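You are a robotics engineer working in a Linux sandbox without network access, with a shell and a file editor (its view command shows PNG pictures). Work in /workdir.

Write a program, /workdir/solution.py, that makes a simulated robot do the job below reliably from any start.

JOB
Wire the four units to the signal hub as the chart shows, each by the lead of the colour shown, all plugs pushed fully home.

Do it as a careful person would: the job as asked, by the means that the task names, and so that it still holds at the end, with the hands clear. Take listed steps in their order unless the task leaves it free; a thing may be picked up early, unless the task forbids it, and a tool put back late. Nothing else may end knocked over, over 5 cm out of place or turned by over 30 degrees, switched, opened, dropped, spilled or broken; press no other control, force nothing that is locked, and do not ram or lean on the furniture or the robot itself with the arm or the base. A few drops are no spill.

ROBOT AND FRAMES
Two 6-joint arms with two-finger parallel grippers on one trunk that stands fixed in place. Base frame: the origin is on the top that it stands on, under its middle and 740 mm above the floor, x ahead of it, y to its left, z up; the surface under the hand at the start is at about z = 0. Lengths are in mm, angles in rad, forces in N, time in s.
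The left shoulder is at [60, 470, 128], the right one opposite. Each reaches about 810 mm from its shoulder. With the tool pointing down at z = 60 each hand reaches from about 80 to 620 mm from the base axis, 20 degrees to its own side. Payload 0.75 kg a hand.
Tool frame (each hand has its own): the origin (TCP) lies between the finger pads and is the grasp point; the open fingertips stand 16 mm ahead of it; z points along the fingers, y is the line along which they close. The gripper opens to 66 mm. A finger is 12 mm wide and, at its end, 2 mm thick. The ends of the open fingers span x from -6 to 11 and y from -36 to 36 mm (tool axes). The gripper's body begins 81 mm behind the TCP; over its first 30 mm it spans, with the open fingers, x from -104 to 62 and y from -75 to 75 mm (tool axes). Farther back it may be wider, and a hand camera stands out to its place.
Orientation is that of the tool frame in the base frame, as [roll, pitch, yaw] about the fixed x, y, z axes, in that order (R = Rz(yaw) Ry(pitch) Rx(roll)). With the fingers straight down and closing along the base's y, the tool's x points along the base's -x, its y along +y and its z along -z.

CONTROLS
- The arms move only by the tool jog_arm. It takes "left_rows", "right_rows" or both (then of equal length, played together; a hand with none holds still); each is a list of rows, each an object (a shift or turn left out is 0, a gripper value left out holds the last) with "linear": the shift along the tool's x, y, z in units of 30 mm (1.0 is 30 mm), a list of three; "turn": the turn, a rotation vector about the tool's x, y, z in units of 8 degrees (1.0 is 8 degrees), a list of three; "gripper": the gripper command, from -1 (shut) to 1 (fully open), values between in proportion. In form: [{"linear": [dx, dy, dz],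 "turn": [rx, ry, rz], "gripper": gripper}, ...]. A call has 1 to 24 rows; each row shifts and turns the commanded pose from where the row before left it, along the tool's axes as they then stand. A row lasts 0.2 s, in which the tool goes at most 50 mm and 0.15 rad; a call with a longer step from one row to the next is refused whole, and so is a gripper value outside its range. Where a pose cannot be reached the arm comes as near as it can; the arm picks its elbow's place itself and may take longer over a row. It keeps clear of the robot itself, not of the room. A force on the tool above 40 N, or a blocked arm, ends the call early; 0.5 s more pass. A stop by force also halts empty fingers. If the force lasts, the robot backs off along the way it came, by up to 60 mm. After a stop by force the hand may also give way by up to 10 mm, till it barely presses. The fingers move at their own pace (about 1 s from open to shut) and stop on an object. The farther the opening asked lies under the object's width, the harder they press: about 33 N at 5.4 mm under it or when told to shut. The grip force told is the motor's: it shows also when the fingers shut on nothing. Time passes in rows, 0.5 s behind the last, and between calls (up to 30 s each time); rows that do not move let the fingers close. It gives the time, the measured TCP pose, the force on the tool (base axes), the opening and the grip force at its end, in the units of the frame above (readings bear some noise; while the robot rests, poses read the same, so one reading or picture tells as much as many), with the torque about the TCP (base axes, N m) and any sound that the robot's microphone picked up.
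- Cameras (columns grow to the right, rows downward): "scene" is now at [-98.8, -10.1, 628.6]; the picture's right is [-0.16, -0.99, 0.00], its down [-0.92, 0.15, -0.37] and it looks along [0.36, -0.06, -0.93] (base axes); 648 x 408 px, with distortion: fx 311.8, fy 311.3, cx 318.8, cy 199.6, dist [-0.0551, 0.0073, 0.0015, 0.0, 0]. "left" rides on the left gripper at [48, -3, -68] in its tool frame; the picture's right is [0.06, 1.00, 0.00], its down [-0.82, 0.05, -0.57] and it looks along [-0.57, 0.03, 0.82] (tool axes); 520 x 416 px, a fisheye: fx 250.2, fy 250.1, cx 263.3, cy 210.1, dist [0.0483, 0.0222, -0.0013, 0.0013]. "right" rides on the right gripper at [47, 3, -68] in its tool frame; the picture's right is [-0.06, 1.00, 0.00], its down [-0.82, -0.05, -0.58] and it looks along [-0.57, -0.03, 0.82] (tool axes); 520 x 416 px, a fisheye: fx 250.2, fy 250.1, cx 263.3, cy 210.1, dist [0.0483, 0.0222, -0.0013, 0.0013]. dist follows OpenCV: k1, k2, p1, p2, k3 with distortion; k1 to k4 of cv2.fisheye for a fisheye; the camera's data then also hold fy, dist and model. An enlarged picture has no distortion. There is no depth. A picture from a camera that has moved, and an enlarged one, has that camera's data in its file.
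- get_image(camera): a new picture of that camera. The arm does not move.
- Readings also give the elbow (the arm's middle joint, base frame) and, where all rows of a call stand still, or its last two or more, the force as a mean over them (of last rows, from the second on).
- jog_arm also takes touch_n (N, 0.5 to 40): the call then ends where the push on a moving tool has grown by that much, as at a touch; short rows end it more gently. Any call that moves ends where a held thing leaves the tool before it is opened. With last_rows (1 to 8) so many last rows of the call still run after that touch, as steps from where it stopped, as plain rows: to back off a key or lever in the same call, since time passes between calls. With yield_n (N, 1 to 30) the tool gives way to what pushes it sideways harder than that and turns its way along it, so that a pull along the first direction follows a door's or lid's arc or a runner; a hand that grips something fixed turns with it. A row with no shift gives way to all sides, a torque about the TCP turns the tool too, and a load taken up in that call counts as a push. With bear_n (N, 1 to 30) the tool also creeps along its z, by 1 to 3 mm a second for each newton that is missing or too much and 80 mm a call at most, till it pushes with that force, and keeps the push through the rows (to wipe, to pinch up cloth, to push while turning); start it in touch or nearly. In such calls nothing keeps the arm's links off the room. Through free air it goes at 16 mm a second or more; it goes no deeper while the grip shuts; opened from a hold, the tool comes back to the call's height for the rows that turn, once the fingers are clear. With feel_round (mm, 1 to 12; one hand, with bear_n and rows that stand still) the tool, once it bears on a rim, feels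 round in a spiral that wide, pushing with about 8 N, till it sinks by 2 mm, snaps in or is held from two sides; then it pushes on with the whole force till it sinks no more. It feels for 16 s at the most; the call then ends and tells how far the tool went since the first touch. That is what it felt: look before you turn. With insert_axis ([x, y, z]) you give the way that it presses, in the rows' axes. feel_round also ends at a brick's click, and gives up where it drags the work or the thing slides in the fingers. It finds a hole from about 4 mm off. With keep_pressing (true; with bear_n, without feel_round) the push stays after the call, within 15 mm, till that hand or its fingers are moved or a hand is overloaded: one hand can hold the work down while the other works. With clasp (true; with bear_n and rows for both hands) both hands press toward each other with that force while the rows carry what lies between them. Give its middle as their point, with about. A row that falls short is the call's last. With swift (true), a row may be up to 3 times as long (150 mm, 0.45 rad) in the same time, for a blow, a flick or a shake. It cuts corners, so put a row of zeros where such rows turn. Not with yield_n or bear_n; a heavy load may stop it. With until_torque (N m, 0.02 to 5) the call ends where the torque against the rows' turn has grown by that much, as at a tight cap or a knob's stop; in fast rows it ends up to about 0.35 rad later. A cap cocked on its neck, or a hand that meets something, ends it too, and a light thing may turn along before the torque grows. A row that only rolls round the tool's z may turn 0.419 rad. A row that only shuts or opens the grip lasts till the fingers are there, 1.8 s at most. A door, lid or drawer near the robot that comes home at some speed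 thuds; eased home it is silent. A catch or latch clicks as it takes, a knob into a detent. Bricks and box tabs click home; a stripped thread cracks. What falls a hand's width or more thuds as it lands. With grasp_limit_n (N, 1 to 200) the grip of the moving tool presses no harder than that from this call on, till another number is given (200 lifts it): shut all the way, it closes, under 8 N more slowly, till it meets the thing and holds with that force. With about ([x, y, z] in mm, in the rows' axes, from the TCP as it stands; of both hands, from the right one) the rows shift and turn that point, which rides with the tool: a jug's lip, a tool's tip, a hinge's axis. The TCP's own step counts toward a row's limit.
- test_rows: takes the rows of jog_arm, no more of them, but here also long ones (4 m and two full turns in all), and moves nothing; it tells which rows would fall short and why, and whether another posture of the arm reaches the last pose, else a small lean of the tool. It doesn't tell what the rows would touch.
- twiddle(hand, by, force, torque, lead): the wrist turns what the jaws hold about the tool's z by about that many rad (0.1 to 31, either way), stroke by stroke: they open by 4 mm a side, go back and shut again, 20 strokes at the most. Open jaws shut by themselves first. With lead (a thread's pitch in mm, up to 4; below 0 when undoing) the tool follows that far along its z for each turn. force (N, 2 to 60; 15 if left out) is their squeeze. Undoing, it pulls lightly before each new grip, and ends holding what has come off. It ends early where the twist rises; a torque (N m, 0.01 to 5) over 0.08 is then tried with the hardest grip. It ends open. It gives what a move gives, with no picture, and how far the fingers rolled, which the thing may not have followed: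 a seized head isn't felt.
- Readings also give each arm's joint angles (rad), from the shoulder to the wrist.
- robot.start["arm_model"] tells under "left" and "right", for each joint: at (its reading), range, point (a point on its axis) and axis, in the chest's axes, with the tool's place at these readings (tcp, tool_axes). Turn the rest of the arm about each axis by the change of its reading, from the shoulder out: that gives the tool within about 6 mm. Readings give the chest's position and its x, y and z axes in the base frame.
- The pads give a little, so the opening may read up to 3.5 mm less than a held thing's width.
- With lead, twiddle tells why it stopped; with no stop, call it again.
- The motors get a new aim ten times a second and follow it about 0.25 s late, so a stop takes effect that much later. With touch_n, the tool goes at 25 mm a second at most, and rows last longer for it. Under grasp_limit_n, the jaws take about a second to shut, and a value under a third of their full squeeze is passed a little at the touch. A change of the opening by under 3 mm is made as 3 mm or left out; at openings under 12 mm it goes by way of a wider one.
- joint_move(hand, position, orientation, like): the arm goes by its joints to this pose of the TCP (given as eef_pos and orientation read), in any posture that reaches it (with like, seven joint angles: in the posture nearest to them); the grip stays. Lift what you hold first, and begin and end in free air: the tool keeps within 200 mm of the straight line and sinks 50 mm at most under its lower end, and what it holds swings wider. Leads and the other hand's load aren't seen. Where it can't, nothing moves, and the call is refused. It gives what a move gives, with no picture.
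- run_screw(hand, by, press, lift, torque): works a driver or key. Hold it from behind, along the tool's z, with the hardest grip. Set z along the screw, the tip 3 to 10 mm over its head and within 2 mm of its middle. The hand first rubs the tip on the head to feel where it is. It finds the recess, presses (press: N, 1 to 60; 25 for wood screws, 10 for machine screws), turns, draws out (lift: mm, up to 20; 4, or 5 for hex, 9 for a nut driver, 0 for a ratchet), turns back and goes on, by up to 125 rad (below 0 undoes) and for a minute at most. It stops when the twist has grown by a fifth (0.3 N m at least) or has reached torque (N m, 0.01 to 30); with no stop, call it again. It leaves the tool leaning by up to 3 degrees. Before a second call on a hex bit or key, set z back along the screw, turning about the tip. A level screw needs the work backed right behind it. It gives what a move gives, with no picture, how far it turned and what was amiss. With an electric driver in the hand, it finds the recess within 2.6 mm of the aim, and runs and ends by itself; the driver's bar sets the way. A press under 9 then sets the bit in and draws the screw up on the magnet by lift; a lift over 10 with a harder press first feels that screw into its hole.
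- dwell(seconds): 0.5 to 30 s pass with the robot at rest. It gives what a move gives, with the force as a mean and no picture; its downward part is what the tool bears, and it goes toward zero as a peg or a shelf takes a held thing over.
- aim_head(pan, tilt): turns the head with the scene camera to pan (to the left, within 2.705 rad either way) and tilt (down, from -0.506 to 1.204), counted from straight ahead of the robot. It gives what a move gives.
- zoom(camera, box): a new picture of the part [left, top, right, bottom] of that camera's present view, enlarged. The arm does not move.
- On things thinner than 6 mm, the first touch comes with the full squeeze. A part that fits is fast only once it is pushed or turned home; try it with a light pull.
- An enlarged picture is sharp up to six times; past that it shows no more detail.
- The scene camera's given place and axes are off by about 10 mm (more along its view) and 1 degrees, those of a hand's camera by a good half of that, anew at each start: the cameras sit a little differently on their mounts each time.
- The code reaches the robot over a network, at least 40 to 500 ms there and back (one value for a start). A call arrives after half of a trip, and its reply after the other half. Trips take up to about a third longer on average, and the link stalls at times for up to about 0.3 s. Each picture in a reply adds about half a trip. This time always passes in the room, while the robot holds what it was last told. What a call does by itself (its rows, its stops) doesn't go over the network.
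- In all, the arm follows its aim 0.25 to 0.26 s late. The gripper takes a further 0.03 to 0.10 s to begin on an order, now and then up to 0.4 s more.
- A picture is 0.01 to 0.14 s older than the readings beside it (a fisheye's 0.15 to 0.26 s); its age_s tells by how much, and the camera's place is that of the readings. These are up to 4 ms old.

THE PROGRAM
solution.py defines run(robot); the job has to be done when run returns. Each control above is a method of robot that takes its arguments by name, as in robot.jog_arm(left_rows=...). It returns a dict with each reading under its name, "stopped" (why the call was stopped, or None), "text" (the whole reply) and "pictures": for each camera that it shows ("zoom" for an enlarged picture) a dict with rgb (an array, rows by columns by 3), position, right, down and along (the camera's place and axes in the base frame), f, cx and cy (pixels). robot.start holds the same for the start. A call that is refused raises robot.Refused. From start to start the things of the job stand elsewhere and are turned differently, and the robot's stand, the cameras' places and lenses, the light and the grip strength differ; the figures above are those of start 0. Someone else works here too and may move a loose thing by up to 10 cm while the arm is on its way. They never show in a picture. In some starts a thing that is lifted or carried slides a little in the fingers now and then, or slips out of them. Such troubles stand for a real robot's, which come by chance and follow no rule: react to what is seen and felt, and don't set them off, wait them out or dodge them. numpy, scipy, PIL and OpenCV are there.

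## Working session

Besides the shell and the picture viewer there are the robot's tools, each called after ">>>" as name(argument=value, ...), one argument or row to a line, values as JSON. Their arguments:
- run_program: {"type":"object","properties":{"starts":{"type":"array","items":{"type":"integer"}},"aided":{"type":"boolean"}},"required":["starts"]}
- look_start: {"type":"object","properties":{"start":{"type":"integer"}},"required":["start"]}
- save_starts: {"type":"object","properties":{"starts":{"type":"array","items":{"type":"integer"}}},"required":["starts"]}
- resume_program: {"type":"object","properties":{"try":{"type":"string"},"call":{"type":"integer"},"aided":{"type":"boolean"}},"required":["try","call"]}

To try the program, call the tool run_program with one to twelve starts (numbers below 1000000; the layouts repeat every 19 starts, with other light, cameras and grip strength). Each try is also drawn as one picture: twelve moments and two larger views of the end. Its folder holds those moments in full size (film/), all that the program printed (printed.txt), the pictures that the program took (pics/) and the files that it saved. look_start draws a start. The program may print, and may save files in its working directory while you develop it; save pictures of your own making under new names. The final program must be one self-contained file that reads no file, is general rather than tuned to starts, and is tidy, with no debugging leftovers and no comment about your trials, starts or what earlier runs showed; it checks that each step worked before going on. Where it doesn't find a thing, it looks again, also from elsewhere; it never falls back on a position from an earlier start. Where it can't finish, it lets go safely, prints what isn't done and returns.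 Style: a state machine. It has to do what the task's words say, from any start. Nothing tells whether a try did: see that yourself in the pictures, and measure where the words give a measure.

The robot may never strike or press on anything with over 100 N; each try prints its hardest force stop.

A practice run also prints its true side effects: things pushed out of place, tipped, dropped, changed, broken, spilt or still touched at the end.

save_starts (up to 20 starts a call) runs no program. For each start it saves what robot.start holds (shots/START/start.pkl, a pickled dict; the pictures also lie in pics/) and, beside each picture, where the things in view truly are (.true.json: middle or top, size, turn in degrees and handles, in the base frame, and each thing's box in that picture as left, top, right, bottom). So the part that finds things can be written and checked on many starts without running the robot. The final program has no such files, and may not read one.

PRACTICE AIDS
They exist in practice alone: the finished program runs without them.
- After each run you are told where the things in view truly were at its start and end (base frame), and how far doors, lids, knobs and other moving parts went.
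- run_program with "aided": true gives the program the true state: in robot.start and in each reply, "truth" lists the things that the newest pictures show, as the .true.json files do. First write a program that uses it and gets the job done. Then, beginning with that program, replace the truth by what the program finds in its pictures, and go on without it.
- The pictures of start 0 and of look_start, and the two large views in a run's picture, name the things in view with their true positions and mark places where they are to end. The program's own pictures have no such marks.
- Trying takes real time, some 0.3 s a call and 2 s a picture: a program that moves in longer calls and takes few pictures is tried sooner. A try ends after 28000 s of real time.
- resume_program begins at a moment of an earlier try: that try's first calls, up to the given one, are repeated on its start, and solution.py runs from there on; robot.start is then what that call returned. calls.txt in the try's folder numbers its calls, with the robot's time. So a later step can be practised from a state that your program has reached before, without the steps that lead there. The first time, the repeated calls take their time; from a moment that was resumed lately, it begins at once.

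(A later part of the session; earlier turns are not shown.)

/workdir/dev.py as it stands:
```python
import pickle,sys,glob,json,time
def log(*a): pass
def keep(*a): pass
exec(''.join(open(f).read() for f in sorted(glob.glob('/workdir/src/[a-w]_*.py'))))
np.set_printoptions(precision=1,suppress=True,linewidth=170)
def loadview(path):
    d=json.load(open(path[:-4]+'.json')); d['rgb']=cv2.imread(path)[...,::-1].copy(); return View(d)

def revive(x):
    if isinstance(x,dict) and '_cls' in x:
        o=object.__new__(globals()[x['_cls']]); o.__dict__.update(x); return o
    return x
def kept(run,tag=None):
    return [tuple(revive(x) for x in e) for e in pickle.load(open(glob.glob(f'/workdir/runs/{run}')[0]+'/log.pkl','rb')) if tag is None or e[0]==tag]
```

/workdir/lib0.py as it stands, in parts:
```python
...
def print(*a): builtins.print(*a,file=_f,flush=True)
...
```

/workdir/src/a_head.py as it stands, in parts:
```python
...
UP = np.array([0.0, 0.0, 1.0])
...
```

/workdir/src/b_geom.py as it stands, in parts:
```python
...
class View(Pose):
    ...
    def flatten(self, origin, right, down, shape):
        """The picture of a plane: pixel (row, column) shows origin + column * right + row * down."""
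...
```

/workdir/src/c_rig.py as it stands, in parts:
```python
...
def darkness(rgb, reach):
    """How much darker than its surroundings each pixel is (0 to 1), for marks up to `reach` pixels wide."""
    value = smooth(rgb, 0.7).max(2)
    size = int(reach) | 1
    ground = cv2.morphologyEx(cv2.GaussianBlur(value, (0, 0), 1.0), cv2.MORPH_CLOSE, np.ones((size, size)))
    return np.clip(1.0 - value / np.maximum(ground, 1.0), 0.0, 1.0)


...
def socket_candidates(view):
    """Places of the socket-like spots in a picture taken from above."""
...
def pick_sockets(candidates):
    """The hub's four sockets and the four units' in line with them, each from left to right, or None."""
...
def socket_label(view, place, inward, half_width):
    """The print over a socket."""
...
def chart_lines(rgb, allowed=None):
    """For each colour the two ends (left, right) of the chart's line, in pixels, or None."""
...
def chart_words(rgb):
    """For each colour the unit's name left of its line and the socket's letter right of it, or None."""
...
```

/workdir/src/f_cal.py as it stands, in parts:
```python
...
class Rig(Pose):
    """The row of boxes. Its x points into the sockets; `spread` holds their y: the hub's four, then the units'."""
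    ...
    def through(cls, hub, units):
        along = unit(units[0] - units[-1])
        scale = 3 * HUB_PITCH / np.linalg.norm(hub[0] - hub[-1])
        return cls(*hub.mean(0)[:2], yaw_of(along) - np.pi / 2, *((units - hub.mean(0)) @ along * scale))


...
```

>>> run_program(
  starts=[76,83,85,87,90,95,102,104,106,109,114,123],
)

```text
start 76: the program ran to its end; ended at 946 s after 754 calls; force stops 0; side effects: none; picture: runs/045_start76/film.png
truly, at the start (base frame, mm): yellow jack lead middle [112.0, -227.0, 3.0]; yellow jack plug middle [92.0, -68.0, 8.0], turned 9.0 degrees; yellow jack plug middle [136.0, -68.0, 8.0], turned 4.0 degrees; red jack lead middle [109.0, 231.0, 3.0]; red jack plug middle [73.0, 74.0, 8.0], turned 171.0 degrees; red jack plug middle [117.0, 70.0, 8.0], turned -1.0 degrees; blue jack lead middle [272.0, -205.0, 3.0]; blue jack plug middle [218.0, -61.0, 8.0], turned -158.0 degrees; blue jack plug middle [258.0, -42.0, 8.0], turned 175.0 degrees; green jack lead middle [183.0, 240.0, 3.0]; green jack plug middle [170.0, 80.0, 8.0], turned 171.0 degrees; green jack plug middle [214.0, 82.0, 8.0], turned 6.0 degrees; wiring chart middle [496.0, -45.0, 133.0], turned -87.0 degrees
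truly, at the end (base frame, mm): yellow jack lead middle [185.0, 185.0, 25.0]; yellow jack plug middle [298.0, 43.0, 34.0], turned -90.0 degrees; yellow jack plug middle [298.0, 355.0, 34.0], turned 87.0 degrees; red jack lead middle [159.0, 79.0, 18.0]; red jack plug middle [298.0, -49.0, 34.0], turned -90.0 degrees; red jack plug middle [298.0, 225.0, 34.0], turned -98.0 degrees; blue jack lead middle [195.0, -50.0, 22.0]; blue jack plug middle [298.0, -185.0, 34.0], turned 87.0 degrees; blue jack plug middle [298.0, 89.0, 34.0], turned 90.0 degrees; green jack lead middle [255.0, -122.0, 48.0]; green jack plug middle [298.0, -3.0, 34.0], turned -90.0 degrees; green jack plug middle [298.0, -315.0, 34.0], turned 93.0 degrees; output hub middle [200.0, 625.0, 25.0], turned -90.0 degrees; three-armed cover middle [321.0, 680.0, 9.0], turned -90.0 degrees
All plugs are home.

start 83: the program ran to its end; ended at 1286 s after 784 calls; force stops 0; side effects: none; picture: runs/045_start83/film.png
truly, at the start (base frame, mm): yellow jack lead middle [155.0, -175.0, 3.0]; yellow jack plug middle [103.0, -23.0, 8.0], turned 21.0 degrees; yellow jack plug middle [146.0, -14.0, 8.0], turned 16.0 degrees; red jack lead middle [188.0, 242.0, 5.0]; red jack plug middle [108.0, 101.0, 7.0], turned 157.0 degrees; red jack plug middle [146.0, 88.0, 7.0], turned 157.0 degrees; blue jack lead middle [308.0, -225.0, 3.0]; blue jack plug middle [236.0, -87.0, 8.0], turned -153.0 degrees; blue jack plug middle [274.0, -66.0, 8.0], turned -166.0 degrees; green jack lead middle [228.0, 241.0, 5.0]; green jack plug middle [248.0, 79.0, 7.0], turned 7.0 degrees; green jack plug middle [287.0, 94.0, 7.0], turned 13.0 degrees; wiring chart middle [552.0, 47.0, 133.0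], turned -89.0 degrees
truly, at the end (base frame, mm): yellow jack lead middle [214.0, 199.0, 14.0]; yellow jack plug middle [348.0, 355.0, 34.0], turned -89.0 degrees; yellow jack plug middle [348.0, 43.0, 34.0], turned -91.0 degrees; red jack lead middle [296.0, 98.0, 17.0]; red jack plug middle [348.0, 225.0, 34.0], turned 90.0 degrees; red jack plug middle [348.0, -49.0, 34.0], turned -90.0 degrees; blue jack lead middle [217.0, -57.0, 13.0]; blue jack plug middle [348.0, 89.0, 34.0], turned 89.0 degrees; blue jack plug middle [348.0, -185.0, 34.0], turned 87.0 degrees; green jack lead middle [225.0, -135.0, 13.0]; green jack plug middle [348.0, -315.0, 34.0], turned 91.0 degrees; green jack plug middle [348.0, -3.0, 34.0], turned 90.0 degrees; output hub middle [250.0, 625.0, 25.0], turned -90.0 degrees; large bearing middle [165.0, 670.0, 5.0], turned 180.0 degrees; three-armed cover middle [371.0, 680.0, 9.0], turned -90.0 degrees; lobed disc middle [250.0, 726.0, 9.0], turned -73.0 degrees
All plugs are home.

start 85: the program ran to its end; ended at 59 s after 129 calls; force stops 0; side effects: none; picture: runs/045_start85/film.png
truly, at the start (base frame, mm): yellow jack lead middle [213.0, -311.0, 3.0]; yellow jack plug middle [199.0, -150.0, 8.0], turned 8.0 degrees; yellow jack plug middle [243.0, -153.0, 8.0], turned 2.0 degrees; red jack lead middle [245.0, 230.0, 3.0]; red jack plug middle [176.0, 85.0, 8.0], turned 159.0 degrees; red jack plug middle [218.0, 71.0, 8.0], turned -13.0 degrees; blue jack lead middle [313.0, -206.0, 3.0]; blue jack plug middle [247.0, -59.0, 8.0], turned -170.0 degrees; blue jack plug middle [290.0, -47.0, 8.0], turned 174.0 degrees; green jack lead middle [352.0, 228.0, 3.0]; green jack plug middle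 [304.0, 74.0, 8.0], turned 159.0 degrees; green jack plug middle [348.0, 67.0, 8.0], turned -6.0 degrees; wiring chart middle [600.0, 34.0, 133.0], turned -90.0 degrees
truly, at the end (base frame, mm): yellow jack lead middle [213.0, -311.0, 3.0]; yellow jack plug middle [199.0, -150.0, 8.0], turned 8.0 degrees; yellow jack plug middle [243.0, -153.0, 8.0], turned 2.0 degrees; red jack lead middle [245.0, 230.0, 3.0]; red jack plug middle [176.0, 85.0, 8.0], turned 159.0 degrees; red jack plug middle [218.0, 71.0, 8.0], turned -13.0 degrees; blue jack lead middle [313.0, -206.0, 3.0]; blue jack plug middle [247.0, -59.0, 8.0], turned -170.0 degrees; blue jack plug middle [290.0, -47.0, 8.0], turned 174.0 degrees; green jack lead middle [352.0, 228.0, 3.0]; green jack plug middle [304.0, 74.0, 8.0], turned 159.0 degrees; green jack plug middle [348.0, 67.0, 8.0], turned -6.0 degrees; output hub middle [300.0, 575.0, 25.0], turned -90.0 degrees; large bearing middle [215.0, 620.0, 5.0], turned 180.0 degrees; lobed disc middle [300.0, 676.0, 9.0], turned -73.0 degrees; three-armed cover middle [421.0, 630.0, 9.0], turned -90.0 degrees
Not done: any plug.

start 87: the program ran to its end; ended at 1062 s after 842 calls; force stops 0; side effects: none; picture: runs/045_start87/film.png
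truly, at the start (base frame, mm): yellow jack lead middle [155.0, -248.0, 3.0]; yellow jack plug middle [60.0, -118.0, 8.0], turned 39.0 degrees; yellow jack plug middle [99.0, -98.0, 8.0], turned 33.0 degrees; red jack lead middle [153.0, 203.0, 3.0]; red jack plug middle [79.0, 58.0, 8.0], turned 146.0 degrees; red jack plug middle [122.0, 46.0, 8.0], turned 156.0 degrees; blue jack lead middle [236.0, -165.0, 3.0]; blue jack plug middle [188.0, -12.0, 8.0], turned -176.0 degrees; blue jack plug middle [231.0, -5.0, 8.0], turned 167.0 degrees; green jack lead middle [230.0, 340.0, 3.0]; green jack plug middle [229.0, 178.0, 8.0], turned 8.0 degrees; green jack plug middle [279.0, 187.0, 8.0], turned 113.0 degrees; wiring chart middle [515.0, -20.0, 133.0], turned -91.0 degrees
truly, at the end (base frame, mm): yellow jack lead middle [233.0, 145.0, 30.0]; yellow jack plug middle [298.0, 355.0, 34.0], turned 90.0 degrees; yellow jack plug middle [298.0, 43.0, 34.0], turned 90.0 degrees; red jack lead middle [167.0, 99.0, 12.0]; red jack plug middle [298.0, -49.0, 34.0], turned -90.0 degrees; red jack plug middle [298.0, 225.0, 34.0], turned 93.0 degrees; blue jack lead middle [222.0, -25.0, 28.0]; blue jack plug middle [298.0, -185.0, 34.0], turned -84.0 degrees; blue jack plug middle [298.0, 89.0, 34.0], turned 88.0 degrees; green jack lead middle [171.0, -140.0, 11.0]; green jack plug middle [298.0, -315.0, 34.0], turned 92.0 degrees; green jack plug middle [298.0, -3.0, 34.0], turned -92.0 degrees; output hub middle [200.0, 625.0, 25.0], turned -90.0 degrees; three-armed cover middle [321.0, 680.0, 9.0], turned -90.0 degrees; lobed disc middle [200.0, 726.0, 9.0], turned -73.0 degrees
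All plugs are home.

start 90: the program ran to its end; ended at 1112 s after 831 calls; force stops 0; side effects: none; picture: runs/045_start90/film.png
truly, at the start (base frame, mm): yellow jack lead middle [85.0, -206.0, 3.0]; yellow jack plug middle [82.0, -45.0, 8.0], turned 4.0 degrees; yellow jack plug middle [126.0, -50.0, 8.0], turned -2.0 degrees; red jack lead middle [86.0, 225.0, 3.0]; red jack plug middle [133.0, 71.0, 8.0], turned -159.0 degrees; red jack plug middle [173.0, 90.0, 8.0], turned 29.0 degrees; blue jack lead middle [190.0, -207.0, 3.0]; blue jack plug middle [169.0, -48.0, 8.0], turned 174.0 degrees; blue jack plug middle [213.0, -48.0, 8.0], turned 157.0 degrees; green jack lead middle [319.0, 179.0, 3.0]; green jack plug middle [255.0, 43.0, 8.0], turned 138.0 degrees; green jack plug middle [292.0, 19.0, 8.0], turned -31.0 degrees; wiring chart middle [558.0, -43.0, 133.0], turned -89.0 degrees
truly, at the end (base frame, mm): yellow jack lead middle [246.0, 125.0, 28.0]; yellow jack plug middle [348.0, -7.0, 34.0], turned 91.0 degrees; yellow jack plug middle [348.0, 305.0, 34.0], turned 89.0 degrees; red jack lead middle [228.0, 30.0, 17.0]; red jack plug middle [348.0, -99.0, 34.0], turned 90.0 degrees; red jack plug middle [348.0, 175.0, 34.0], turned 88.0 degrees; blue jack lead middle [229.0, -98.0, 15.0]; blue jack plug middle [348.0, -235.0, 34.0], turned 93.0 degrees; blue jack plug middle [348.0, 39.0, 34.0], turned 84.0 degrees; green jack lead middle [281.0, -208.0, 17.0]; green jack plug middle [348.0, -365.0, 34.0], turned -90.0 degrees; green jack plug middle [348.0, -53.0, 34.0], turned 93.0 degrees; output hub middle [250.0, 575.0, 25.0], turned -90.0 degrees; large bearing middle [165.0, 620.0, 5.0], turned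 180.0 degrees; three-armed cover middle [371.0, 630.0, 9.0], turned -90.0 degrees; lobed disc middle [250.0, 676.0, 9.0], turned -73.0 degrees
All plugs are home.

start 95: the program ran to its end; ended at 1199 s after 772 calls; force stops 1, the hardest at 40 N; side effects: none; picture: runs/045_start95/film.png
truly, at the start (base frame, mm): yellow jack lead middle [112.0, -227.0, 3.0]; yellow jack plug middle [92.0, -68.0, 8.0], turned 9.0 degrees; yellow jack plug middle [136.0, -68.0, 8.0], turned 4.0 degrees; red jack lead middle [109.0, 231.0, 3.0]; red jack plug middle [73.0, 74.0, 8.0], turned 171.0 degrees; red jack plug middle [117.0, 70.0, 8.0], turned -1.0 degrees; blue jack lead middle [272.0, -205.0, 3.0]; blue jack plug middle [218.0, -61.0, 8.0], turned -158.0 degrees; blue jack plug middle [258.0, -42.0, 8.0], turned 175.0 degrees; green jack lead middle [183.0, 240.0, 3.0]; green jack plug middle [170.0, 80.0, 8.0], turned 171.0 degrees; green jack plug middle [214.0, 82.0, 8.0], turned 6.0 degrees; wiring chart middle [496.0, -45.0, 133.0], turned -87.0 degrees
truly, at the end (base frame, mm): yellow jack lead middle [199.0, 188.0, 20.0]; yellow jack plug middle [298.0, 43.0, 34.0], turned -90.0 degrees; yellow jack plug middle [298.0, 355.0, 34.0], turned -89.0 degrees; red jack lead middle [156.0, 89.0, 15.0]; red jack plug middle [298.0, -49.0, 34.0], turned 90.0 degrees; red jack plug middle [298.0, 225.0, 34.0], turned -93.0 degrees; blue jack lead middle [181.0, -51.0, 13.0]; blue jack plug middle [298.0, -185.0, 34.0], turned 88.0 degrees; blue jack plug middle [298.0, 89.0, 34.0], turned 88.0 degrees; green jack lead middle [227.0, -100.0, 28.0]; green jack plug middle [298.0, -3.0, 34.0], turned 90.0 degrees; green jack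 plug middle [298.0, -315.0, 34.0], turned 93.0 degrees; output hub middle [200.0, 625.0, 25.0], turned -90.0 degrees; three-armed cover middle [321.0, 680.0, 9.0], turned -90.0 degrees
All plugs are home.

start 102: the program ran to its end; ended at 1261 s after 850 calls; force stops 0; side effects: none; picture: runs/045_start102/film.png
truly, at the start (base frame, mm): yellow jack lead middle [155.0, -175.0, 3.0]; yellow jack plug middle [103.0, -23.0, 8.0], turned 21.0 degrees; yellow jack plug middle [146.0, -14.0, 8.0], turned 16.0 degrees; red jack lead middle [188.0, 242.0, 5.0]; red jack plug middle [108.0, 101.0, 7.0], turned 157.0 degrees; red jack plug middle [146.0, 88.0, 7.0], turned 157.0 degrees; blue jack lead middle [309.0, -225.0, 3.0]; blue jack plug middle [236.0, -87.0, 8.0], turned -153.0 degrees; blue jack plug middle [274.0, -65.0, 8.0], turned -166.0 degrees; green jack lead middle [227.0, 241.0, 5.0]; green jack plug middle [248.0, 80.0, 7.0], turned 7.0 degrees; green jack plug middle [287.0, 95.0, 7.0], turned 13.0 degrees; wiring chart middle [552.0, 48.0, 133.0], turned -89.0 degrees
truly, at the end (base frame, mm): yellow jack lead middle [234.0, 206.0, 13.0]; yellow jack plug middle [348.0, 43.0, 34.0], turned -92.0 degrees; yellow jack plug middle [348.0, 355.0, 34.0], turned 90.0 degrees; red jack lead middle [264.0, 88.0, 21.0]; red jack plug middle [348.0, -49.0, 34.0], turned -90.0 degrees; red jack plug middle [348.0, 225.0, 34.0], turned 90.0 degrees; blue jack lead middle [236.0, -14.0, 23.0]; blue jack plug middle [348.0, 89.0, 34.0], turned 87.0 degrees; blue jack plug middle [348.0, -185.0, 34.0], turned -78.0 degrees; green jack lead middle [244.0, -119.0, 19.0]; green jack plug middle [348.0, -315.0, 34.0], turned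 91.0 degrees; green jack plug middle [348.0, -3.0, 34.0], turned 91.0 degrees; output hub middle [250.0, 625.0, 25.0], turned -90.0 degrees; large bearing middle [165.0, 670.0, 5.0], turned 180.0 degrees; three-armed cover middle [371.0, 680.0, 9.0], turned -90.0 degrees; lobed disc middle [250.0, 726.0, 9.0], turned -73.0 degrees
All plugs are home.

start 104: the program ran to its end; ended at 1149 s after 858 calls; force stops 0; side effects: none; picture: runs/045_start104/film.png
truly, at the start (base frame, mm): yellow jack lead middle [213.0, -311.0, 3.0]; yellow jack plug middle [199.0, -150.0, 8.0], turned 8.0 degrees; yellow jack plug middle [243.0, -153.0, 8.0], turned 2.0 degrees; red jack lead middle [245.0, 230.0, 3.0]; red jack plug middle [176.0, 85.0, 8.0], turned 159.0 degrees; red jack plug middle [218.0, 71.0, 8.0], turned -13.0 degrees; blue jack lead middle [313.0, -206.0, 3.0]; blue jack plug middle [247.0, -59.0, 8.0], turned -170.0 degrees; blue jack plug middle [290.0, -47.0, 8.0], turned 174.0 degrees; green jack lead middle [352.0, 228.0, 3.0]; green jack plug middle [304.0, 74.0, 8.0], turned 159.0 degrees; green jack plug middle [348.0, 67.0, 8.0], turned -6.0 degrees; wiring chart middle [600.0, 34.0, 133.0], turned -90.0 degrees
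truly, at the end (base frame, mm): yellow jack lead middle [306.0, 137.0, 21.0]; yellow jack plug middle [398.0, -7.0, 34.0], turned -94.0 degrees; yellow jack plug middle [398.0, 305.0, 34.0], turned -89.0 degrees; red jack lead middle [257.0, 41.0, 13.0]; red jack plug middle [398.0, -99.0, 34.0], turned -104.0 degrees; red jack plug middle [398.0, 175.0, 34.0], turned 95.0 degrees; blue jack lead middle [327.0, -100.0, 20.0]; blue jack plug middle [398.0, 39.0, 34.0], turned -90.0 degrees; blue jack plug middle [398.0, -235.0, 34.0], turned 90.0 degrees; green jack lead middle [307.0, -173.0, 14.0]; green jack plug middle [398.0, -53.0, 34.0], turned 92.0 degrees; green jack plug middle [398.0, -365.0, 34.0], turned 91.0 degrees; output hub middle [300.0, 575.0, 25.0], turned -90.0 degrees; large bearing middle [215.0, 620.0, 5.0], turned 180.0 degrees; lobed disc middle [300.0, 676.0, 9.0], turned -73.0 degrees; three-armed cover middle [421.0, 630.0, 9.0], turned -90.0 degrees
All plugs are home.

start 106: the program ran to its end; ended at 893 s after 706 calls; force stops 0; side effects: none; picture: runs/045_start106/film.png
truly, at the start (base frame, mm): yellow jack lead middle [155.0, -248.0, 3.0]; yellow jack plug middle [60.0, -118.0, 8.0], turned 39.0 degrees; yellow jack plug middle [99.0, -98.0, 8.0], turned 33.0 degrees; red jack lead middle [153.0, 203.0, 3.0]; red jack plug middle [79.0, 58.0, 8.0], turned 146.0 degrees; red jack plug middle [122.0, 46.0, 8.0], turned 156.0 degrees; blue jack lead middle [236.0, -165.0, 3.0]; blue jack plug middle [188.0, -12.0, 8.0], turned -176.0 degrees; blue jack plug middle [231.0, -5.0, 8.0], turned 167.0 degrees; green jack lead middle [230.0, 340.0, 3.0]; green jack plug middle [229.0, 178.0, 8.0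], turned 8.0 degrees; green jack plug middle [279.0, 187.0, 8.0], turned 113.0 degrees; wiring chart middle [515.0, -20.0, 133.0], turned -91.0 degrees
truly, at the end (base frame, mm): yellow jack lead middle [190.0, 180.0, 19.0]; yellow jack plug middle [298.0, 43.0, 34.0], turned -90.0 degrees; yellow jack plug middle [298.0, 355.0, 34.0], turned 90.0 degrees; red jack lead middle [157.0, 90.0, 13.0]; red jack plug middle [298.0, -49.0, 34.0], turned -90.0 degrees; red jack plug middle [298.0, 225.0, 34.0], turned -134.0 degrees; blue jack lead middle [180.0, -49.0, 17.0]; blue jack plug middle [298.0, -185.0, 34.0], turned 85.0 degrees; blue jack plug middle [298.0, 89.0, 34.0], turned 88.0 degrees; green jack lead middle [163.0, -155.0, 13.0]; green jack plug middle [298.0, -315.0, 34.0], turned 92.0 degrees; green jack plug middle [298.0, -3.0, 34.0], turned -90.0 degrees; output hub middle [200.0, 625.0, 25.0], turned -90.0 degrees; three-armed cover middle [321.0, 680.0, 9.0], turned -90.0 degrees; large bearing middle [115.0, 670.0, 5.0], turned 180.0 degrees; lobed disc middle [200.0, 726.0, 9.0], turned -73.0 degrees
All plugs are home.

start 109: the program ran to its end; ended at 920 s after 677 calls; force stops 0; side effects: none; picture: runs/045_start109/film.png
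truly, at the start (base frame, mm): yellow jack lead middle [85.0, -206.0, 3.0]; yellow jack plug middle [82.0, -45.0, 8.0], turned 4.0 degrees; yellow jack plug middle [126.0, -50.0, 8.0], turned -2.0 degrees; red jack lead middle [86.0, 225.0, 3.0]; red jack plug middle [133.0, 71.0, 8.0], turned -159.0 degrees; red jack plug middle [173.0, 90.0, 8.0], turned 29.0 degrees; blue jack lead middle [190.0, -207.0, 3.0]; blue jack plug middle [169.0, -48.0, 8.0], turned 174.0 degrees; blue jack plug middle [213.0, -48.0, 8.0], turned 157.0 degrees; green jack lead middle [319.0, 179.0, 3.0]; green jack plug middle [255.0, 43.0, 8.0], turned 138.0 degrees; green jack plug middle [292.0, 19.0, 8.0], turned -31.0 degrees; wiring chart middle [558.0, -43.0, 133.0], turned -89.0 degrees
truly, at the end (base frame, mm): yellow jack lead middle [256.0, 137.0, 20.0]; yellow jack plug middle [348.0, -7.0, 34.0], turned -89.0 degrees; yellow jack plug middle [348.0, 305.0, 34.0], turned 89.0 degrees; red jack lead middle [207.0, 39.0, 14.0]; red jack plug middle [348.0, -99.0, 34.0], turned 91.0 degrees; red jack plug middle [348.0, 175.0, 34.0], turned 95.0 degrees; blue jack lead middle [207.0, -99.0, 14.0]; blue jack plug middle [348.0, 39.0, 34.0], turned -89.0 degrees; blue jack plug middle [348.0, -235.0, 34.0], turned -82.0 degrees; green jack lead middle [295.0, -191.0, 23.0]; green jack plug middle [348.0, -365.0, 34.0], turned 90.0 degrees; green jack plug middle [348.0, -53.0, 34.0], turned -89.0 degrees; output hub middle [250.0, 575.0, 25.0], turned -90.0 degrees; large bearing middle [165.0, 620.0, 5.0], turned 180.0 degrees; three-armed cover middle [371.0, 630.0, 9.0], turned -90.0 degrees; lobed disc middle [250.0, 676.0, 9.0], turned -73.0 degrees
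All plugs are home.

start 114: the program ran to its end; ended at 1254 s after 778 calls; force stops 1, the hardest at 40 N; side effects: none; picture: runs/045_start114/film.png
truly, at the start (base frame, mm): yellow jack lead middle [112.0, -227.0, 3.0]; yellow jack plug middle [92.0, -68.0, 8.0], turned 9.0 degrees; yellow jack plug middle [136.0, -68.0, 8.0], turned 4.0 degrees; red jack lead middle [109.0, 231.0, 3.0]; red jack plug middle [73.0, 74.0, 8.0], turned 171.0 degrees; red jack plug middle [117.0, 70.0, 8.0], turned -1.0 degrees; blue jack lead middle [272.0, -205.0, 3.0]; blue jack plug middle [218.0, -61.0, 8.0], turned -158.0 degrees; blue jack plug middle [258.0, -42.0, 8.0], turned 175.0 degrees; green jack lead middle [183.0, 240.0, 3.0]; green jack plug middle [170.0, 80.0, 8.0], turned 171.0 degrees; green jack plug middle [214.0, 82.0, 8.0], turned 6.0 degrees; wiring chart middle [496.0, -45.0, 133.0], turned -87.0 degrees
truly, at the end (base frame, mm): yellow jack lead middle [170.0, 188.0, 13.0]; yellow jack plug middle [298.0, 355.0, 34.0], turned -89.0 degrees; yellow jack plug middle [298.0, 43.0, 34.0], turned -88.0 degrees; red jack lead middle [156.0, 88.0, 15.0]; red jack plug middle [298.0, -49.0, 34.0], turned -93.0 degrees; red jack plug middle [298.0, 225.0, 34.0], turned 93.0 degrees; blue jack lead middle [183.0, -47.0, 18.0]; blue jack plug middle [298.0, -185.0, 34.0], turned -89.0 degrees; blue jack plug middle [298.0, 89.0, 34.0], turned 89.0 degrees; green jack lead middle [177.0, -155.0, 13.0]; green jack plug middle [298.0, -3.0, 34.0], turned 90.0 degrees; green jack plug middle [298.0, -315.0, 34.0], turned 92.0 degrees; output hub middle [200.0, 625.0, 25.0], turned -90.0 degrees; three-armed cover middle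 [321.0, 680.0, 9.0], turned -90.0 degrees; large bearing middle [115.0, 670.0, 5.0], turned 180.0 degrees; lobed disc middle [200.0, 726.0, 9.0], turned -73.0 degrees
All plugs are home.

start 123: the program ran to its end; ended at 1084 s after 774 calls; force stops 0; side effects: none; picture: runs/045_start123/film.png
truly, at the start (base frame, mm): yellow jack lead middle [213.0, -311.0, 3.0]; yellow jack plug middle [199.0, -150.0, 8.0], turned 8.0 degrees; yellow jack plug middle [243.0, -153.0, 8.0], turned 2.0 degrees; red jack lead middle [245.0, 230.0, 3.0]; red jack plug middle [176.0, 85.0, 8.0], turned 159.0 degrees; red jack plug middle [218.0, 71.0, 8.0], turned -13.0 degrees; blue jack lead middle [313.0, -206.0, 3.0]; blue jack plug middle [247.0, -59.0, 8.0], turned -170.0 degrees; blue jack plug middle [290.0, -47.0, 8.0], turned 174.0 degrees; green jack lead middle [351.0, 228.0, 3.0]; green jack plug middle [304.0, 74.0, 8.0], turned 159.0 degrees; green jack plug middle [348.0, 67.0, 8.0], turned -6.0 degrees; wiring chart middle [600.0, 34.0, 133.0], turned -90.0 degrees
truly, at the end (base frame, mm): yellow jack lead middle [271.0, 135.0, 12.0]; yellow jack plug middle [398.0, 305.0, 34.0], turned 86.0 degrees; yellow jack plug middle [398.0, -7.0, 34.0], turned 93.0 degrees; red jack lead middle [258.0, 48.0, 13.0]; red jack plug middle [398.0, -99.0, 34.0], turned -85.0 degrees; red jack plug middle [398.0, 175.0, 34.0], turned 91.0 degrees; blue jack lead middle [355.0, -129.0, 15.0]; blue jack plug middle [398.0, 39.0, 34.0], turned -90.0 degrees; blue jack plug middle [398.0, -235.0, 34.0], turned 90.0 degrees; green jack lead middle [309.0, -164.0, 17.0]; green jack plug middle [398.0, -53.0, 34.0], turned 90.0 degrees;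 green jack plug middle [398.0, -365.0, 34.0], turned 91.0 degrees; output hub middle [300.0, 575.0, 25.0], turned -90.0 degrees; large bearing middle [215.0, 620.0, 5.0], turned 180.0 degrees; lobed disc middle [300.0, 676.0, 9.0], turned -73.0 degrees; three-armed cover middle [421.0, 630.0, 9.0], turned -90.0 degrees
All plugs are home.
```

```bash
cd /workdir && head -20 runs/045_start85/out.txt | cut -c1-200; ls runs/045_start85/pics | head -40; cat src/c_rig.py; sed -n 60,141p src/b_geom.py
```

```text
[0] STATE survey
[68] SETBACK the sockets or the chart cannot be made out
[68] STATE recover
[69] SETBACK 1.003030303030303 is not a number from -1 to 1
[69] STATE recover
[70] SETBACK 1.003030303030303 is not a number from -1 to 1
[70] STATE recover
[71] SETBACK 1.003030303030303 is not a number from -1 to 1
[71] STATE recover
[72] SETBACK 1.003030303030303 is not a number from -1 to 1
[72] STATE recover
[73] SETBACK 1.003030303030303 is not a number from -1 to 1
[73] STATE recover
[74] SETBACK 1.003030303030303 is not a number from -1 to 1
[74] STATE recover
[75] SETBACK 1.003030303030303 is not a number from -1 to 1
[75] STATE recover
[76] SETBACK 1.003030303030303 is not a number from -1 to 1
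[76] STATE recover
[77] SETBACK 1.003030303030303 is not a number from -1 to 1
000_left.json
000_left.png
000_right.json
000_right.png
000_scene.json
000_scene.png
008_scene.json
008_scene.png
009_zoom.json
009_zoom.png
010_zoom.json
010_zoom.png
011_zoom.json
011_zoom.png
012_zoom.json
012_zoom.png
013_zoom.json
013_zoom.png
014_zoom.json
014_zoom.png
015_zoom.json
015_zoom.png
016_zoom.json
016_zoom.png
017_zoom.json
017_zoom.png
018_zoom.json
018_zoom.png
019_zoom.json
019_zoom.png
020_zoom.json
020_zoom.png
021_zoom.json
021_zoom.png
025_scene.json
025_scene.png
026_zoom.json
026_zoom.png
027_zoom.json
027_zoom.png

# ---------------------------------------------------------------- seeing the rig and the chart

def disc(radius):
    size = 2 * max(int(round(radius)), 1) + 1
    return cv2.getStructuringElement(cv2.MORPH_ELLIPSE, (size, size))


def smooth(rgb, sigma=0.8):
    return cv2.GaussianBlur(rgb.astype(np.float32), (0, 0), sigma)


def darkness(rgb, reach):
    """How much darker than its surroundings each pixel is (0 to 1), for marks up to `reach` pixels wide."""
    value = smooth(rgb, 0.7).max(2)
    size = int(reach) | 1
    ground = cv2.morphologyEx(cv2.GaussianBlur(value, (0, 0), 1.0), cv2.MORPH_CLOSE, np.ones((size, size)))
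    return np.clip(1.0 - value / np.maximum(ground, 1.0), 0.0, 1.0)


def colour_mask(rgb, colour):
    hsv = cv2.cvtColor(smooth(rgb), cv2.COLOR_RGB2HSV)
    off = np.abs((hsv[..., 0] - HUES[colour] + 180) % 360 - 180)
    return (off < (22 if colour in ("red", "yellow") else 38)) & (hsv[..., 1] > 0.5) & (hsv[..., 1] * hsv[..., 2] > 16)


def balanced(rgb):
    """The picture without its colour cast: its pale parts are made one standard grey."""
    colours = smooth(rgb)
    few = colours[::4, ::4].reshape(-1, 3)
    pale = few[(np.ptp(few, axis=1) < 0.4 * few.max(1)) & (few.min(1) > 0.5 * np.percentile(few.min(1), 95))]
    white = np.median(pale, axis=0) if len(pale) else np.ones(3, np.float32)
    return colours * (130.0 / white)


def tint(colours, colour):
    """How much of one lead's colour each pixel has."""
    red, green, blue = np.moveaxis(colours, -1, 0)
    if colour == "yellow":
        return np.minimum(np.minimum(red, green) - blue, 3 * np.minimum(1.2 * red - green, green - 0.5 * red))
    own, others = {"red": (red, (1.5 * green - 0.5 * blue, blue)), "green": (green, (red, blue)),
                   "blue": (blue, (red, 0.5 * (red + green)))}[colour]
    return own - np.maximum(*others)


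def vividness(colours, wanted):
    """How purely each pixel has one of some leads' colours (0 to 1). Yellow counts less, as shadows are yellowish."""
    tints = [tint(colours, colour) * (0.65 if colour == "yellow" else 1.0) for colour in wanted]
    return np.max(tints, axis=0) / (colours.max(-1) + 30.0)


def dark_spots(rgb, smallest, largest):
    """Solid dark ovals on a pale ground, as (pixel, long diameter, short diameter)."""
    dark = darkness(rgb, 1.6 * largest + 3)
    colours = smooth(rgb)
    count, labels, stats, _ = cv2.connectedComponentsWithStats((dark > 0.42).astype(np.uint8))
    spots = []
    for i in range(1, count):
        x, y, w, h, area = stats[i]
        if area < 6 or max(w, h) > 1.3 * largest or min(x, y) < 3:
            continue
        if x + w > rgb.shape[1] - 3 or y + h > rgb.shape[0] - 3:
            continue
        window = np.s_[y - 3:y + h + 3, x - 3:x + w + 3]
        blob = (labels[window] == i).astype(np.uint8)
        moments = cv2.moments(blob, True)
        spread = np.array([[moments["mu20"], moments["mu11"]], [moments["mu11"], moments["mu02"]]]) / area
        short, long = 4 * np.sqrt(np.linalg.eigvalsh(spread) + 1 / 12)
        fill = area / (np.pi * short * long / 4)
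        rim = colours[window][(cv2.dilate(blob, disc(3)) > 0) & (cv2.dilate(blob, disc(1)) == 0)]
        tint = np.percentile(np.ptp(rim, axis=1) / (rim.max(1) + 1), 90)
        if smallest <= long <= largest and short > 0.3 * long and fill > 0.93 and tint < 0.42:
            near = cv2.dilate(blob, disc(1)) * np.clip(dark[window] - 0.15, 0, None)
            weighted = cv2.moments(near.astype(np.float32))
            pixel = np.array([weighted["m10"], weighted["m01"]]) / weighted["m00"] + [x - 3, y - 3]
            spots.append((pixel, long, short))
    return spots


def socket_candidates(view):
    """Places of the socket-like spots in a picture taken from above."""
    level = [0.0, 0.0, SOCKET_HEIGHT]
    size = 2 * SOCKET_RADIUS * view.scale(view.on_plane(view.size / 2, level)[0])
    found = []
    for pixel, long, _ in dark_spots(view.rgb, 0.6 * size, 1.7 * size):
        place = view.on_plane(pixel, level)[0]
        if 0.75 < long / view.scale(place) / (2 * SOCKET_RADIUS) < 1.4:
            found.append(place)
    return found


def pick_sockets(candidates):
    """The hub's four sockets and the four units' in line with them, each from left to right, or None."""
    spots = []
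    for place in candidates:
        if all(np.linalg.norm(place - other) > 4 for other in spots):
            spots.append(place)
    spots = np.array(sorted(spots, key=lambda s: -s[1])).reshape(-1, 3)
    for first, last in itertools.combinations(spots, 2):
        if abs(np.linalg.norm(last - first) / (3 * HUB_PITCH) - 1) > 0.08:
            continue
        gaps = np.linalg.norm(spots[None] - np.linspace(first, last, 4)[:, None], axis=2)
        if gaps.min(1).max() > 2.5:
            continue
        along = unit(last - first)
        offset = spots - (first + last) / 2
        aside = np.abs(offset @ np.cross(along, UP))
        in_line = (np.abs(offset @ along) > 2.5 * HUB_PITCH) & (aside < 25)
        if in_line.sum() >= 4:
            nearest = np.argsort(np.where(in_line, aside, np.inf))[:4]
            return spots[gaps.argmin(1)], spots[np.sort(nearest)]
    return None


def lettering(dark):
    """The ink of one line of print, cut to its bounds and brought to a standard size."""
    columns = np.flatnonzero((dark > 0.4).any(0))
    rows = np.flatnonzero((dark > 0.4).any(1))
    if len(columns) < 4 or len(rows) < 4:
        return None
    cut = dark[rows[0]:rows[-1] + 1, columns[0]:columns[-1] + 1]
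    ink = cv2.GaussianBlur(cv2.resize(cut, (96, 24), interpolation=cv2.INTER_AREA), (0, 0), 1.0)
    return unit((ink - ink.mean()).ravel())


def socket_label(view, place, inward, half_width):
    """The print over a socket."""
    right = np.cross(inward, UP)
    step = 0.25
    shape = (int(21 / step), int(2 * half_width / step))
    image, _ = view.flatten(place - right * half_width + UP * 27, right * step, -UP * step, shape)
    dark = darkness(image, 6 / step)
    count, labels, stats, _ = cv2.connectedComponentsWithStats((dark > 0.4).astype(np.uint8))
    letters = [i for i in range(1, count) if stats[i, 3] * step > 4 and stats[i, 0] > 0 and stats[i, 1] > 0
               and stats[i, 0] + stats[i, 2] < shape[1]]
    return lettering(dark * cv2.dilate(np.isin(labels, letters).astype(np.uint8), disc(2)))


def chart_lines(rgb, allowed=None):
    """For each colour the two ends (left, right) of the chart's line, in pixels, or None."""
    lines = {}
    for colour in HUES:
        mask = colour_mask(rgb, colour)
        if allowed is not None:
            mask &= allowed
        count, labels, stats, _ = cv2.connectedComponentsWithStats(mask.astype(np.uint8))
        bars = [i for i in range(1, count) if stats[i, 2] > max(3 * stats[i, 3], 25)]
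        if not bars:
            return None
        rows, columns = np.nonzero(labels == max(bars, key=lambda i: stats[i, 2]))
        ends = np.array([columns.min(), columns.max()], float)
        lines[colour] = np.c_[ends, np.polyval(np.polyfit(columns, rows, 1), ends)]
    return lines


def chart_words(rgb):
    """For each colour the unit's name left of its line and the socket's letter right of it, or None."""
    lines = chart_lines(rgb)
    if lines is None:
        return None
    order = sorted(lines, key=lambda colour: lines[colour][:, 1].sum())
    length, pitch, room = 300, 110, 260
    square = [[x, pitch * (row + 1)] for row in range(len(order)) for x in (room, room + length)]
    warp, _ = cv2.findHomography(np.vstack([lines[colour] for colour in order]), np.array(square, float))
    if warp is None:
        return None
    sheet = cv2.warpPerspective(rgb, warp, (length + 2 * room, pitch * 5), borderMode=cv2.BORDER_REPLICATE)
    dark = darkness(sheet, 25)
    _, labels, stats, middles = cv2.connectedComponentsWithStats((dark > 0.4).astype(np.uint8))
    glyph = (stats[:, 3] > 0.2 * pitch) & (stats[:, 3] < 0.6 * pitch) & (stats[:, 4] > 0.25 * stats[:, 2] * stats[:, 3])
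    words = {}
    for row, colour in enumerate(order):
        level = glyph & (np.abs(middles[:, 1] - pitch * (row + 0.85)) < 0.3 * pitch)
        name = np.flatnonzero(level & (middles[:, 0] < room - 10) & (middles[:, 0] > 0.12 * room))
        port = np.flatnonzero(level & (middles[:, 0] > room + length + 10) & (middles[:, 0] < length + 1.88 * room))
        if len(name) == 0 or len(port) < 2:
            return None
        letter = [port[np.argmax(middles[port, 0])]]
        words[colour] = [lettering(dark * cv2.dilate(np.isin(labels, part).astype(np.uint8), disc(2)))
                         for part in (name, letter)]
    return words


def match_print(wanted, offered):
    """For each wanted print the index of the offered one that reads the same, or None if that is in doubt."""
    if any(ink is None for ink in (*wanted, *offered)):
        return None
    likeness = np.array(wanted) @ np.array(offered).T
    rows, columns = linear_sum_assignment(-likeness)
    sure = likeness[rows, columns].min() > 0.45 and np.array_equal(likeness.argmax(1), columns)
    return list(columns) if sure else None

        return Pose(-self.p @ self.R, self.R.T)


def nudge(six):
    """The small move given by a shift and a rotation vector."""
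    return Pose(six[:3], from_rotvec(six[3:]))


def hand_pose(place, yaw=0.0, tilt=0.0, roll=0.0):
    """Fingers down, with the camera behind them as seen along the yaw; tilt swings the fingers forward."""
    return Pose(place, Rotation.from_euler("ZXY", [yaw, roll, np.pi - tilt]).as_matrix())


class View(Pose):
    """A picture with its lens and its place."""

    def __init__(self, picture):
        axes = np.c_[picture["right"], picture["down"], picture["along"]]
        super().__init__(picture["position"], Rotation.from_matrix(axes).as_matrix())
        self.rgb = picture["rgb"]
        self.size = np.array(self.rgb.shape[1::-1])
        self.focal = np.array([picture["f"], picture.get("fy", picture["f"])])
        self.centre = np.array([picture["cx"], picture["cy"]])
        self.fisheye = picture.get("model") == "fisheye"
        self.dist = np.array(picture.get("dist", np.zeros(5)), float)

    def placed(self, pose):
        """The same picture, taken as seen from another place."""
        view = copy.copy(self)
        view.p, view.R = pose.p, pose.R
        return view

    def project(self, points):
        local = self.local(np.reshape(points, (-1, 3)))
        k = self.dist
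        if self.fisheye:
            r = np.hypot(local[:, 0], local[:, 1]) + 1e-9
            t = np.arctan2(r, local[:, 2])
            flat = local[:, :2] * (t * np.polyval([*k[::-1], 1.0], t * t) / r)[:, None]
        else:
            flat = local[:, :2] / np.maximum(local[:, 2:], 1e-3)
            if k.any():
                x, y = flat.T
                r2 = x * x + y * y
                radial = 1 + r2 * (k[0] + r2 * (k[1] + r2 * k[4]))
                flat = np.c_[x * radial + 2 * k[2] * x * y + k[3] * (r2 + 2 * x * x),
                             y * radial + 2 * k[3] * x * y + k[2] * (r2 + 2 * y * y)]
        return flat * self.focal + self.centre

    def rays(self, pixels):
        pixels = np.asarray(pixels, float).reshape(-1, 1, 2)
        lens = np.array([[self.focal[0], 0, self.centre[0]], [0, self.focal[1], self.centre[1]], [0, 0, 1]])
        undistort = cv2.fisheye.undistortPoints if self.fisheye else cv2.undistortPoints
        rays = np.c_[undistort(pixels, lens, self.dist).reshape(-1, 2), np.ones(len(pixels))]
        return rays / np.linalg.norm(rays, axis=1)[:, None] @ self.R.T

    def on_plane(self, pixels, point, normal=UP):
        rays = self.rays(pixels)
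        return self.p + rays * ((np.asarray(point) - self.p) @ normal / (rays @ normal))[:, None]

    def scale(self, point):
        """Pixels to the millimetre at a point."""
        return self.focal[0] / max(self.local(point)[2], 1.0)

    def shows(self, pixels, margin=0.0):
        return np.all((pixels >= margin) & (pixels <= self.size - 1 - margin), axis=-1)

    def box(self, points):
        """The part of the picture that holds the points, for an enlargement."""
        pixels = self.project(points)
        low = np.clip(np.floor(pixels.min(0)), 0, self.size - 24)
        high = np.clip(np.ceil(pixels.max(0)), low + 24, self.size)
        return [int(v) for v in (*low, *high)]

    def flatten(self, origin, right, down, shape):
        """The picture of a plane: pixel (row, column) shows origin + column * right + row * down."""
        rows, columns = np.mgrid[:shape[0], :shape[1]]
        points = origin + columns[..., None] * right + rows[..., None] * down
        pixels = self.project(points).reshape(*shape, 2).astype(np.float32)
        image = cv2.remap(self.rgb, pixels, None, cv2.INTER_LINEAR, borderMode=cv2.BORDER_REPLICATE)
        return image, self.shows(pixels)
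```

```bash
cd /workdir && cat > tmp/s1.py <<'E'
exec(open('/workdir/dev.py').read())
d='/workdir/runs/'+sys.argv[1]+'/pics/'
fs=sorted(glob.glob(d+'*.png'))
i=[k for k,f in enumerate(fs) if 'scene' in f][1]
vs=[loadview(f) for f in fs[i+1:i+14]]
found=pick_sockets([p for v in vs[:3] for p in socket_candidates(v)]); print(found)
sockets,rig=np.vstack(found),Rig.through(*found)
labels=[socket_label(v,p,rig.inward,14 if k<4 else 40) for k,(v,p) in enumerate(zip(vs[3:11],sockets))]
print([l is None for l in labels])
np.set_printoptions(precision=2)
for v in vs[11:13]:
    print(chart_lines(v.rgb)); w=chart_words(v.rgb); print(w is None)
    if w:
        print(np.array([n for n,_ in w.values()])@np.array(labels[4:]).T); print(np.array([n for _,n in w.values()])@np.array(labels[:4]).T)
ims=[cv2.resize(v.rgb,(640,400)) for v in vs[11:13]]
low=[cv2.resize(v.rgb,(320,200)) for v in vs[3:11]]
cv2.imwrite('/workdir/tmp/m.png',np.vstack([np.hstack(ims),np.hstack(low[:4]),np.hstack(low[4:])])[...,::-1])
E
python3 tmp/s1.py 045_start85
```

```text
(array([[ 385.5,   23.3,   34. ],
       [ 386.1,  -21.5,   34. ],
       [ 386.6,  -66.4,   34. ],
       [ 387.2, -111.3,   34. ]]), array([[ 382.5,  280.7,   34. ],
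       [ 383.9,  155.2,   34. ],
       [ 388.8, -244.5,   34. ],
       [ 390.3, -372.4,   34. ]]))
[False, False, False, False, False, False, False, False]
{'red': array([[172.  , 158.4 ],
       [350.  , 155.95]]), 'yellow': array([[168.  , 104.77],
       [352.  , 102.13]]), 'green': array([[179.  , 257.5 ],
       [347.  , 255.15]]), 'blue': array([[176.  , 209.14],
       [348.  , 206.96]])}
False
[[ 0.03 -0.08 -0.07  0.58]
 [-0.02  0.99 -0.   -0.09]
 [ 0.   -0.03  0.97  0.11]
 [-0.08 -0.12  0.06  0.98]]
[[-0.1   0.97  0.59  0.69]
 [-0.24  0.68  0.61  0.98]
 [ 0.98 -0.07 -0.18 -0.21]
 [-0.21  0.55  0.99  0.62]]
{'red': array([[204.  , 191.7 ],
       [350.  , 189.54]]), 'yellow': array([[201.  , 147.73],
       [351.  , 145.47]]), 'green': array([[210.  , 272.78],
       [347.  , 270.92]]), 'blue': array([[207.  , 233.27],
       [348.  , 230.98]])}
False
[[ 0.02 -0.09 -0.1   0.57]
 [-0.02  0.99  0.02 -0.09]
 [ 0.   -0.02  0.99  0.08]
 [-0.1  -0.14  0.07  0.97]]
[[-0.12  0.97  0.55  0.66]
 [-0.25  0.66  0.6   0.98]
 [ 0.97 -0.04 -0.18 -0.21]
 [-0.18  0.51  0.97  0.57]]
```

View /workdir/tmp/m.png

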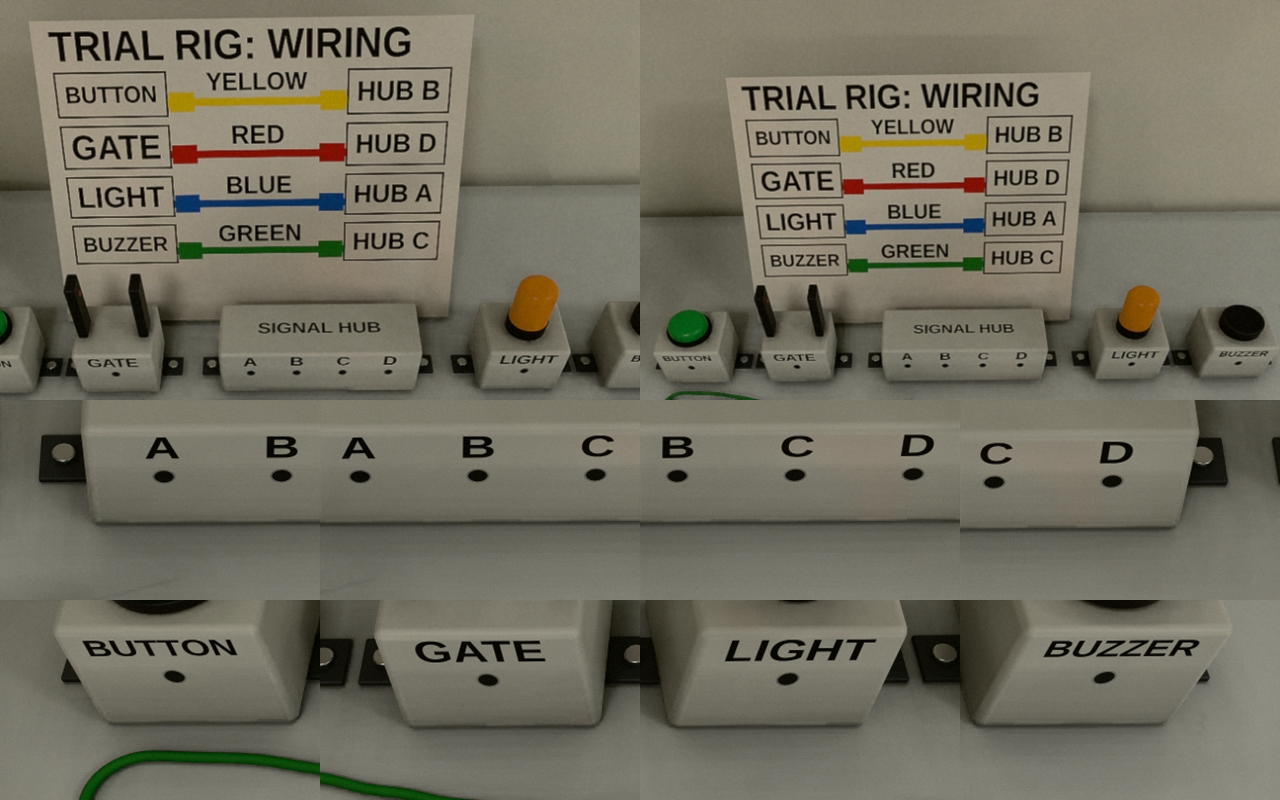

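```bash
cd /workdir && cat > tmp/s2.py <<'E'
exec(open('/workdir/dev.py').read())
ims=[]
for run in sys.argv[1:]:
    d='/workdir/runs/'+run+'/pics/'
    fs=sorted(glob.glob(d+'*.png'))
    i=[k for k,f in enumerate(fs) if 'scene' in f][1]
    vs=[loadview(f) for f in fs[i+1:i+14]]
    found=pick_sockets([p for v in vs[:3] for p in socket_candidates(v)])
    sockets,rig=np.vstack(found),Rig.through(*found)
    row=[];row2=[]
    for view,place in zip(vs[7:11],sockets[4:]):
        right=np.cross(rig.inward,UP); step=.25; shape=(84,320)
        image,_=view.flatten(place-right*40+UP*27,right*step,-UP*step,shape); row.append(image); row2.append(np.dstack([(darkness(image,24)>0.4)*255]*3).astype(np.uint8))
    ims+=[np.hstack(row),np.hstack(row2)]
cv2.imwrite('/workdir/tmp/m.png',np.vstack(ims)[...,::-1])
E
python3 tmp/s2.py 045_start85 045_start104 045_start76 041_start1026
```

```text
(no output)
```

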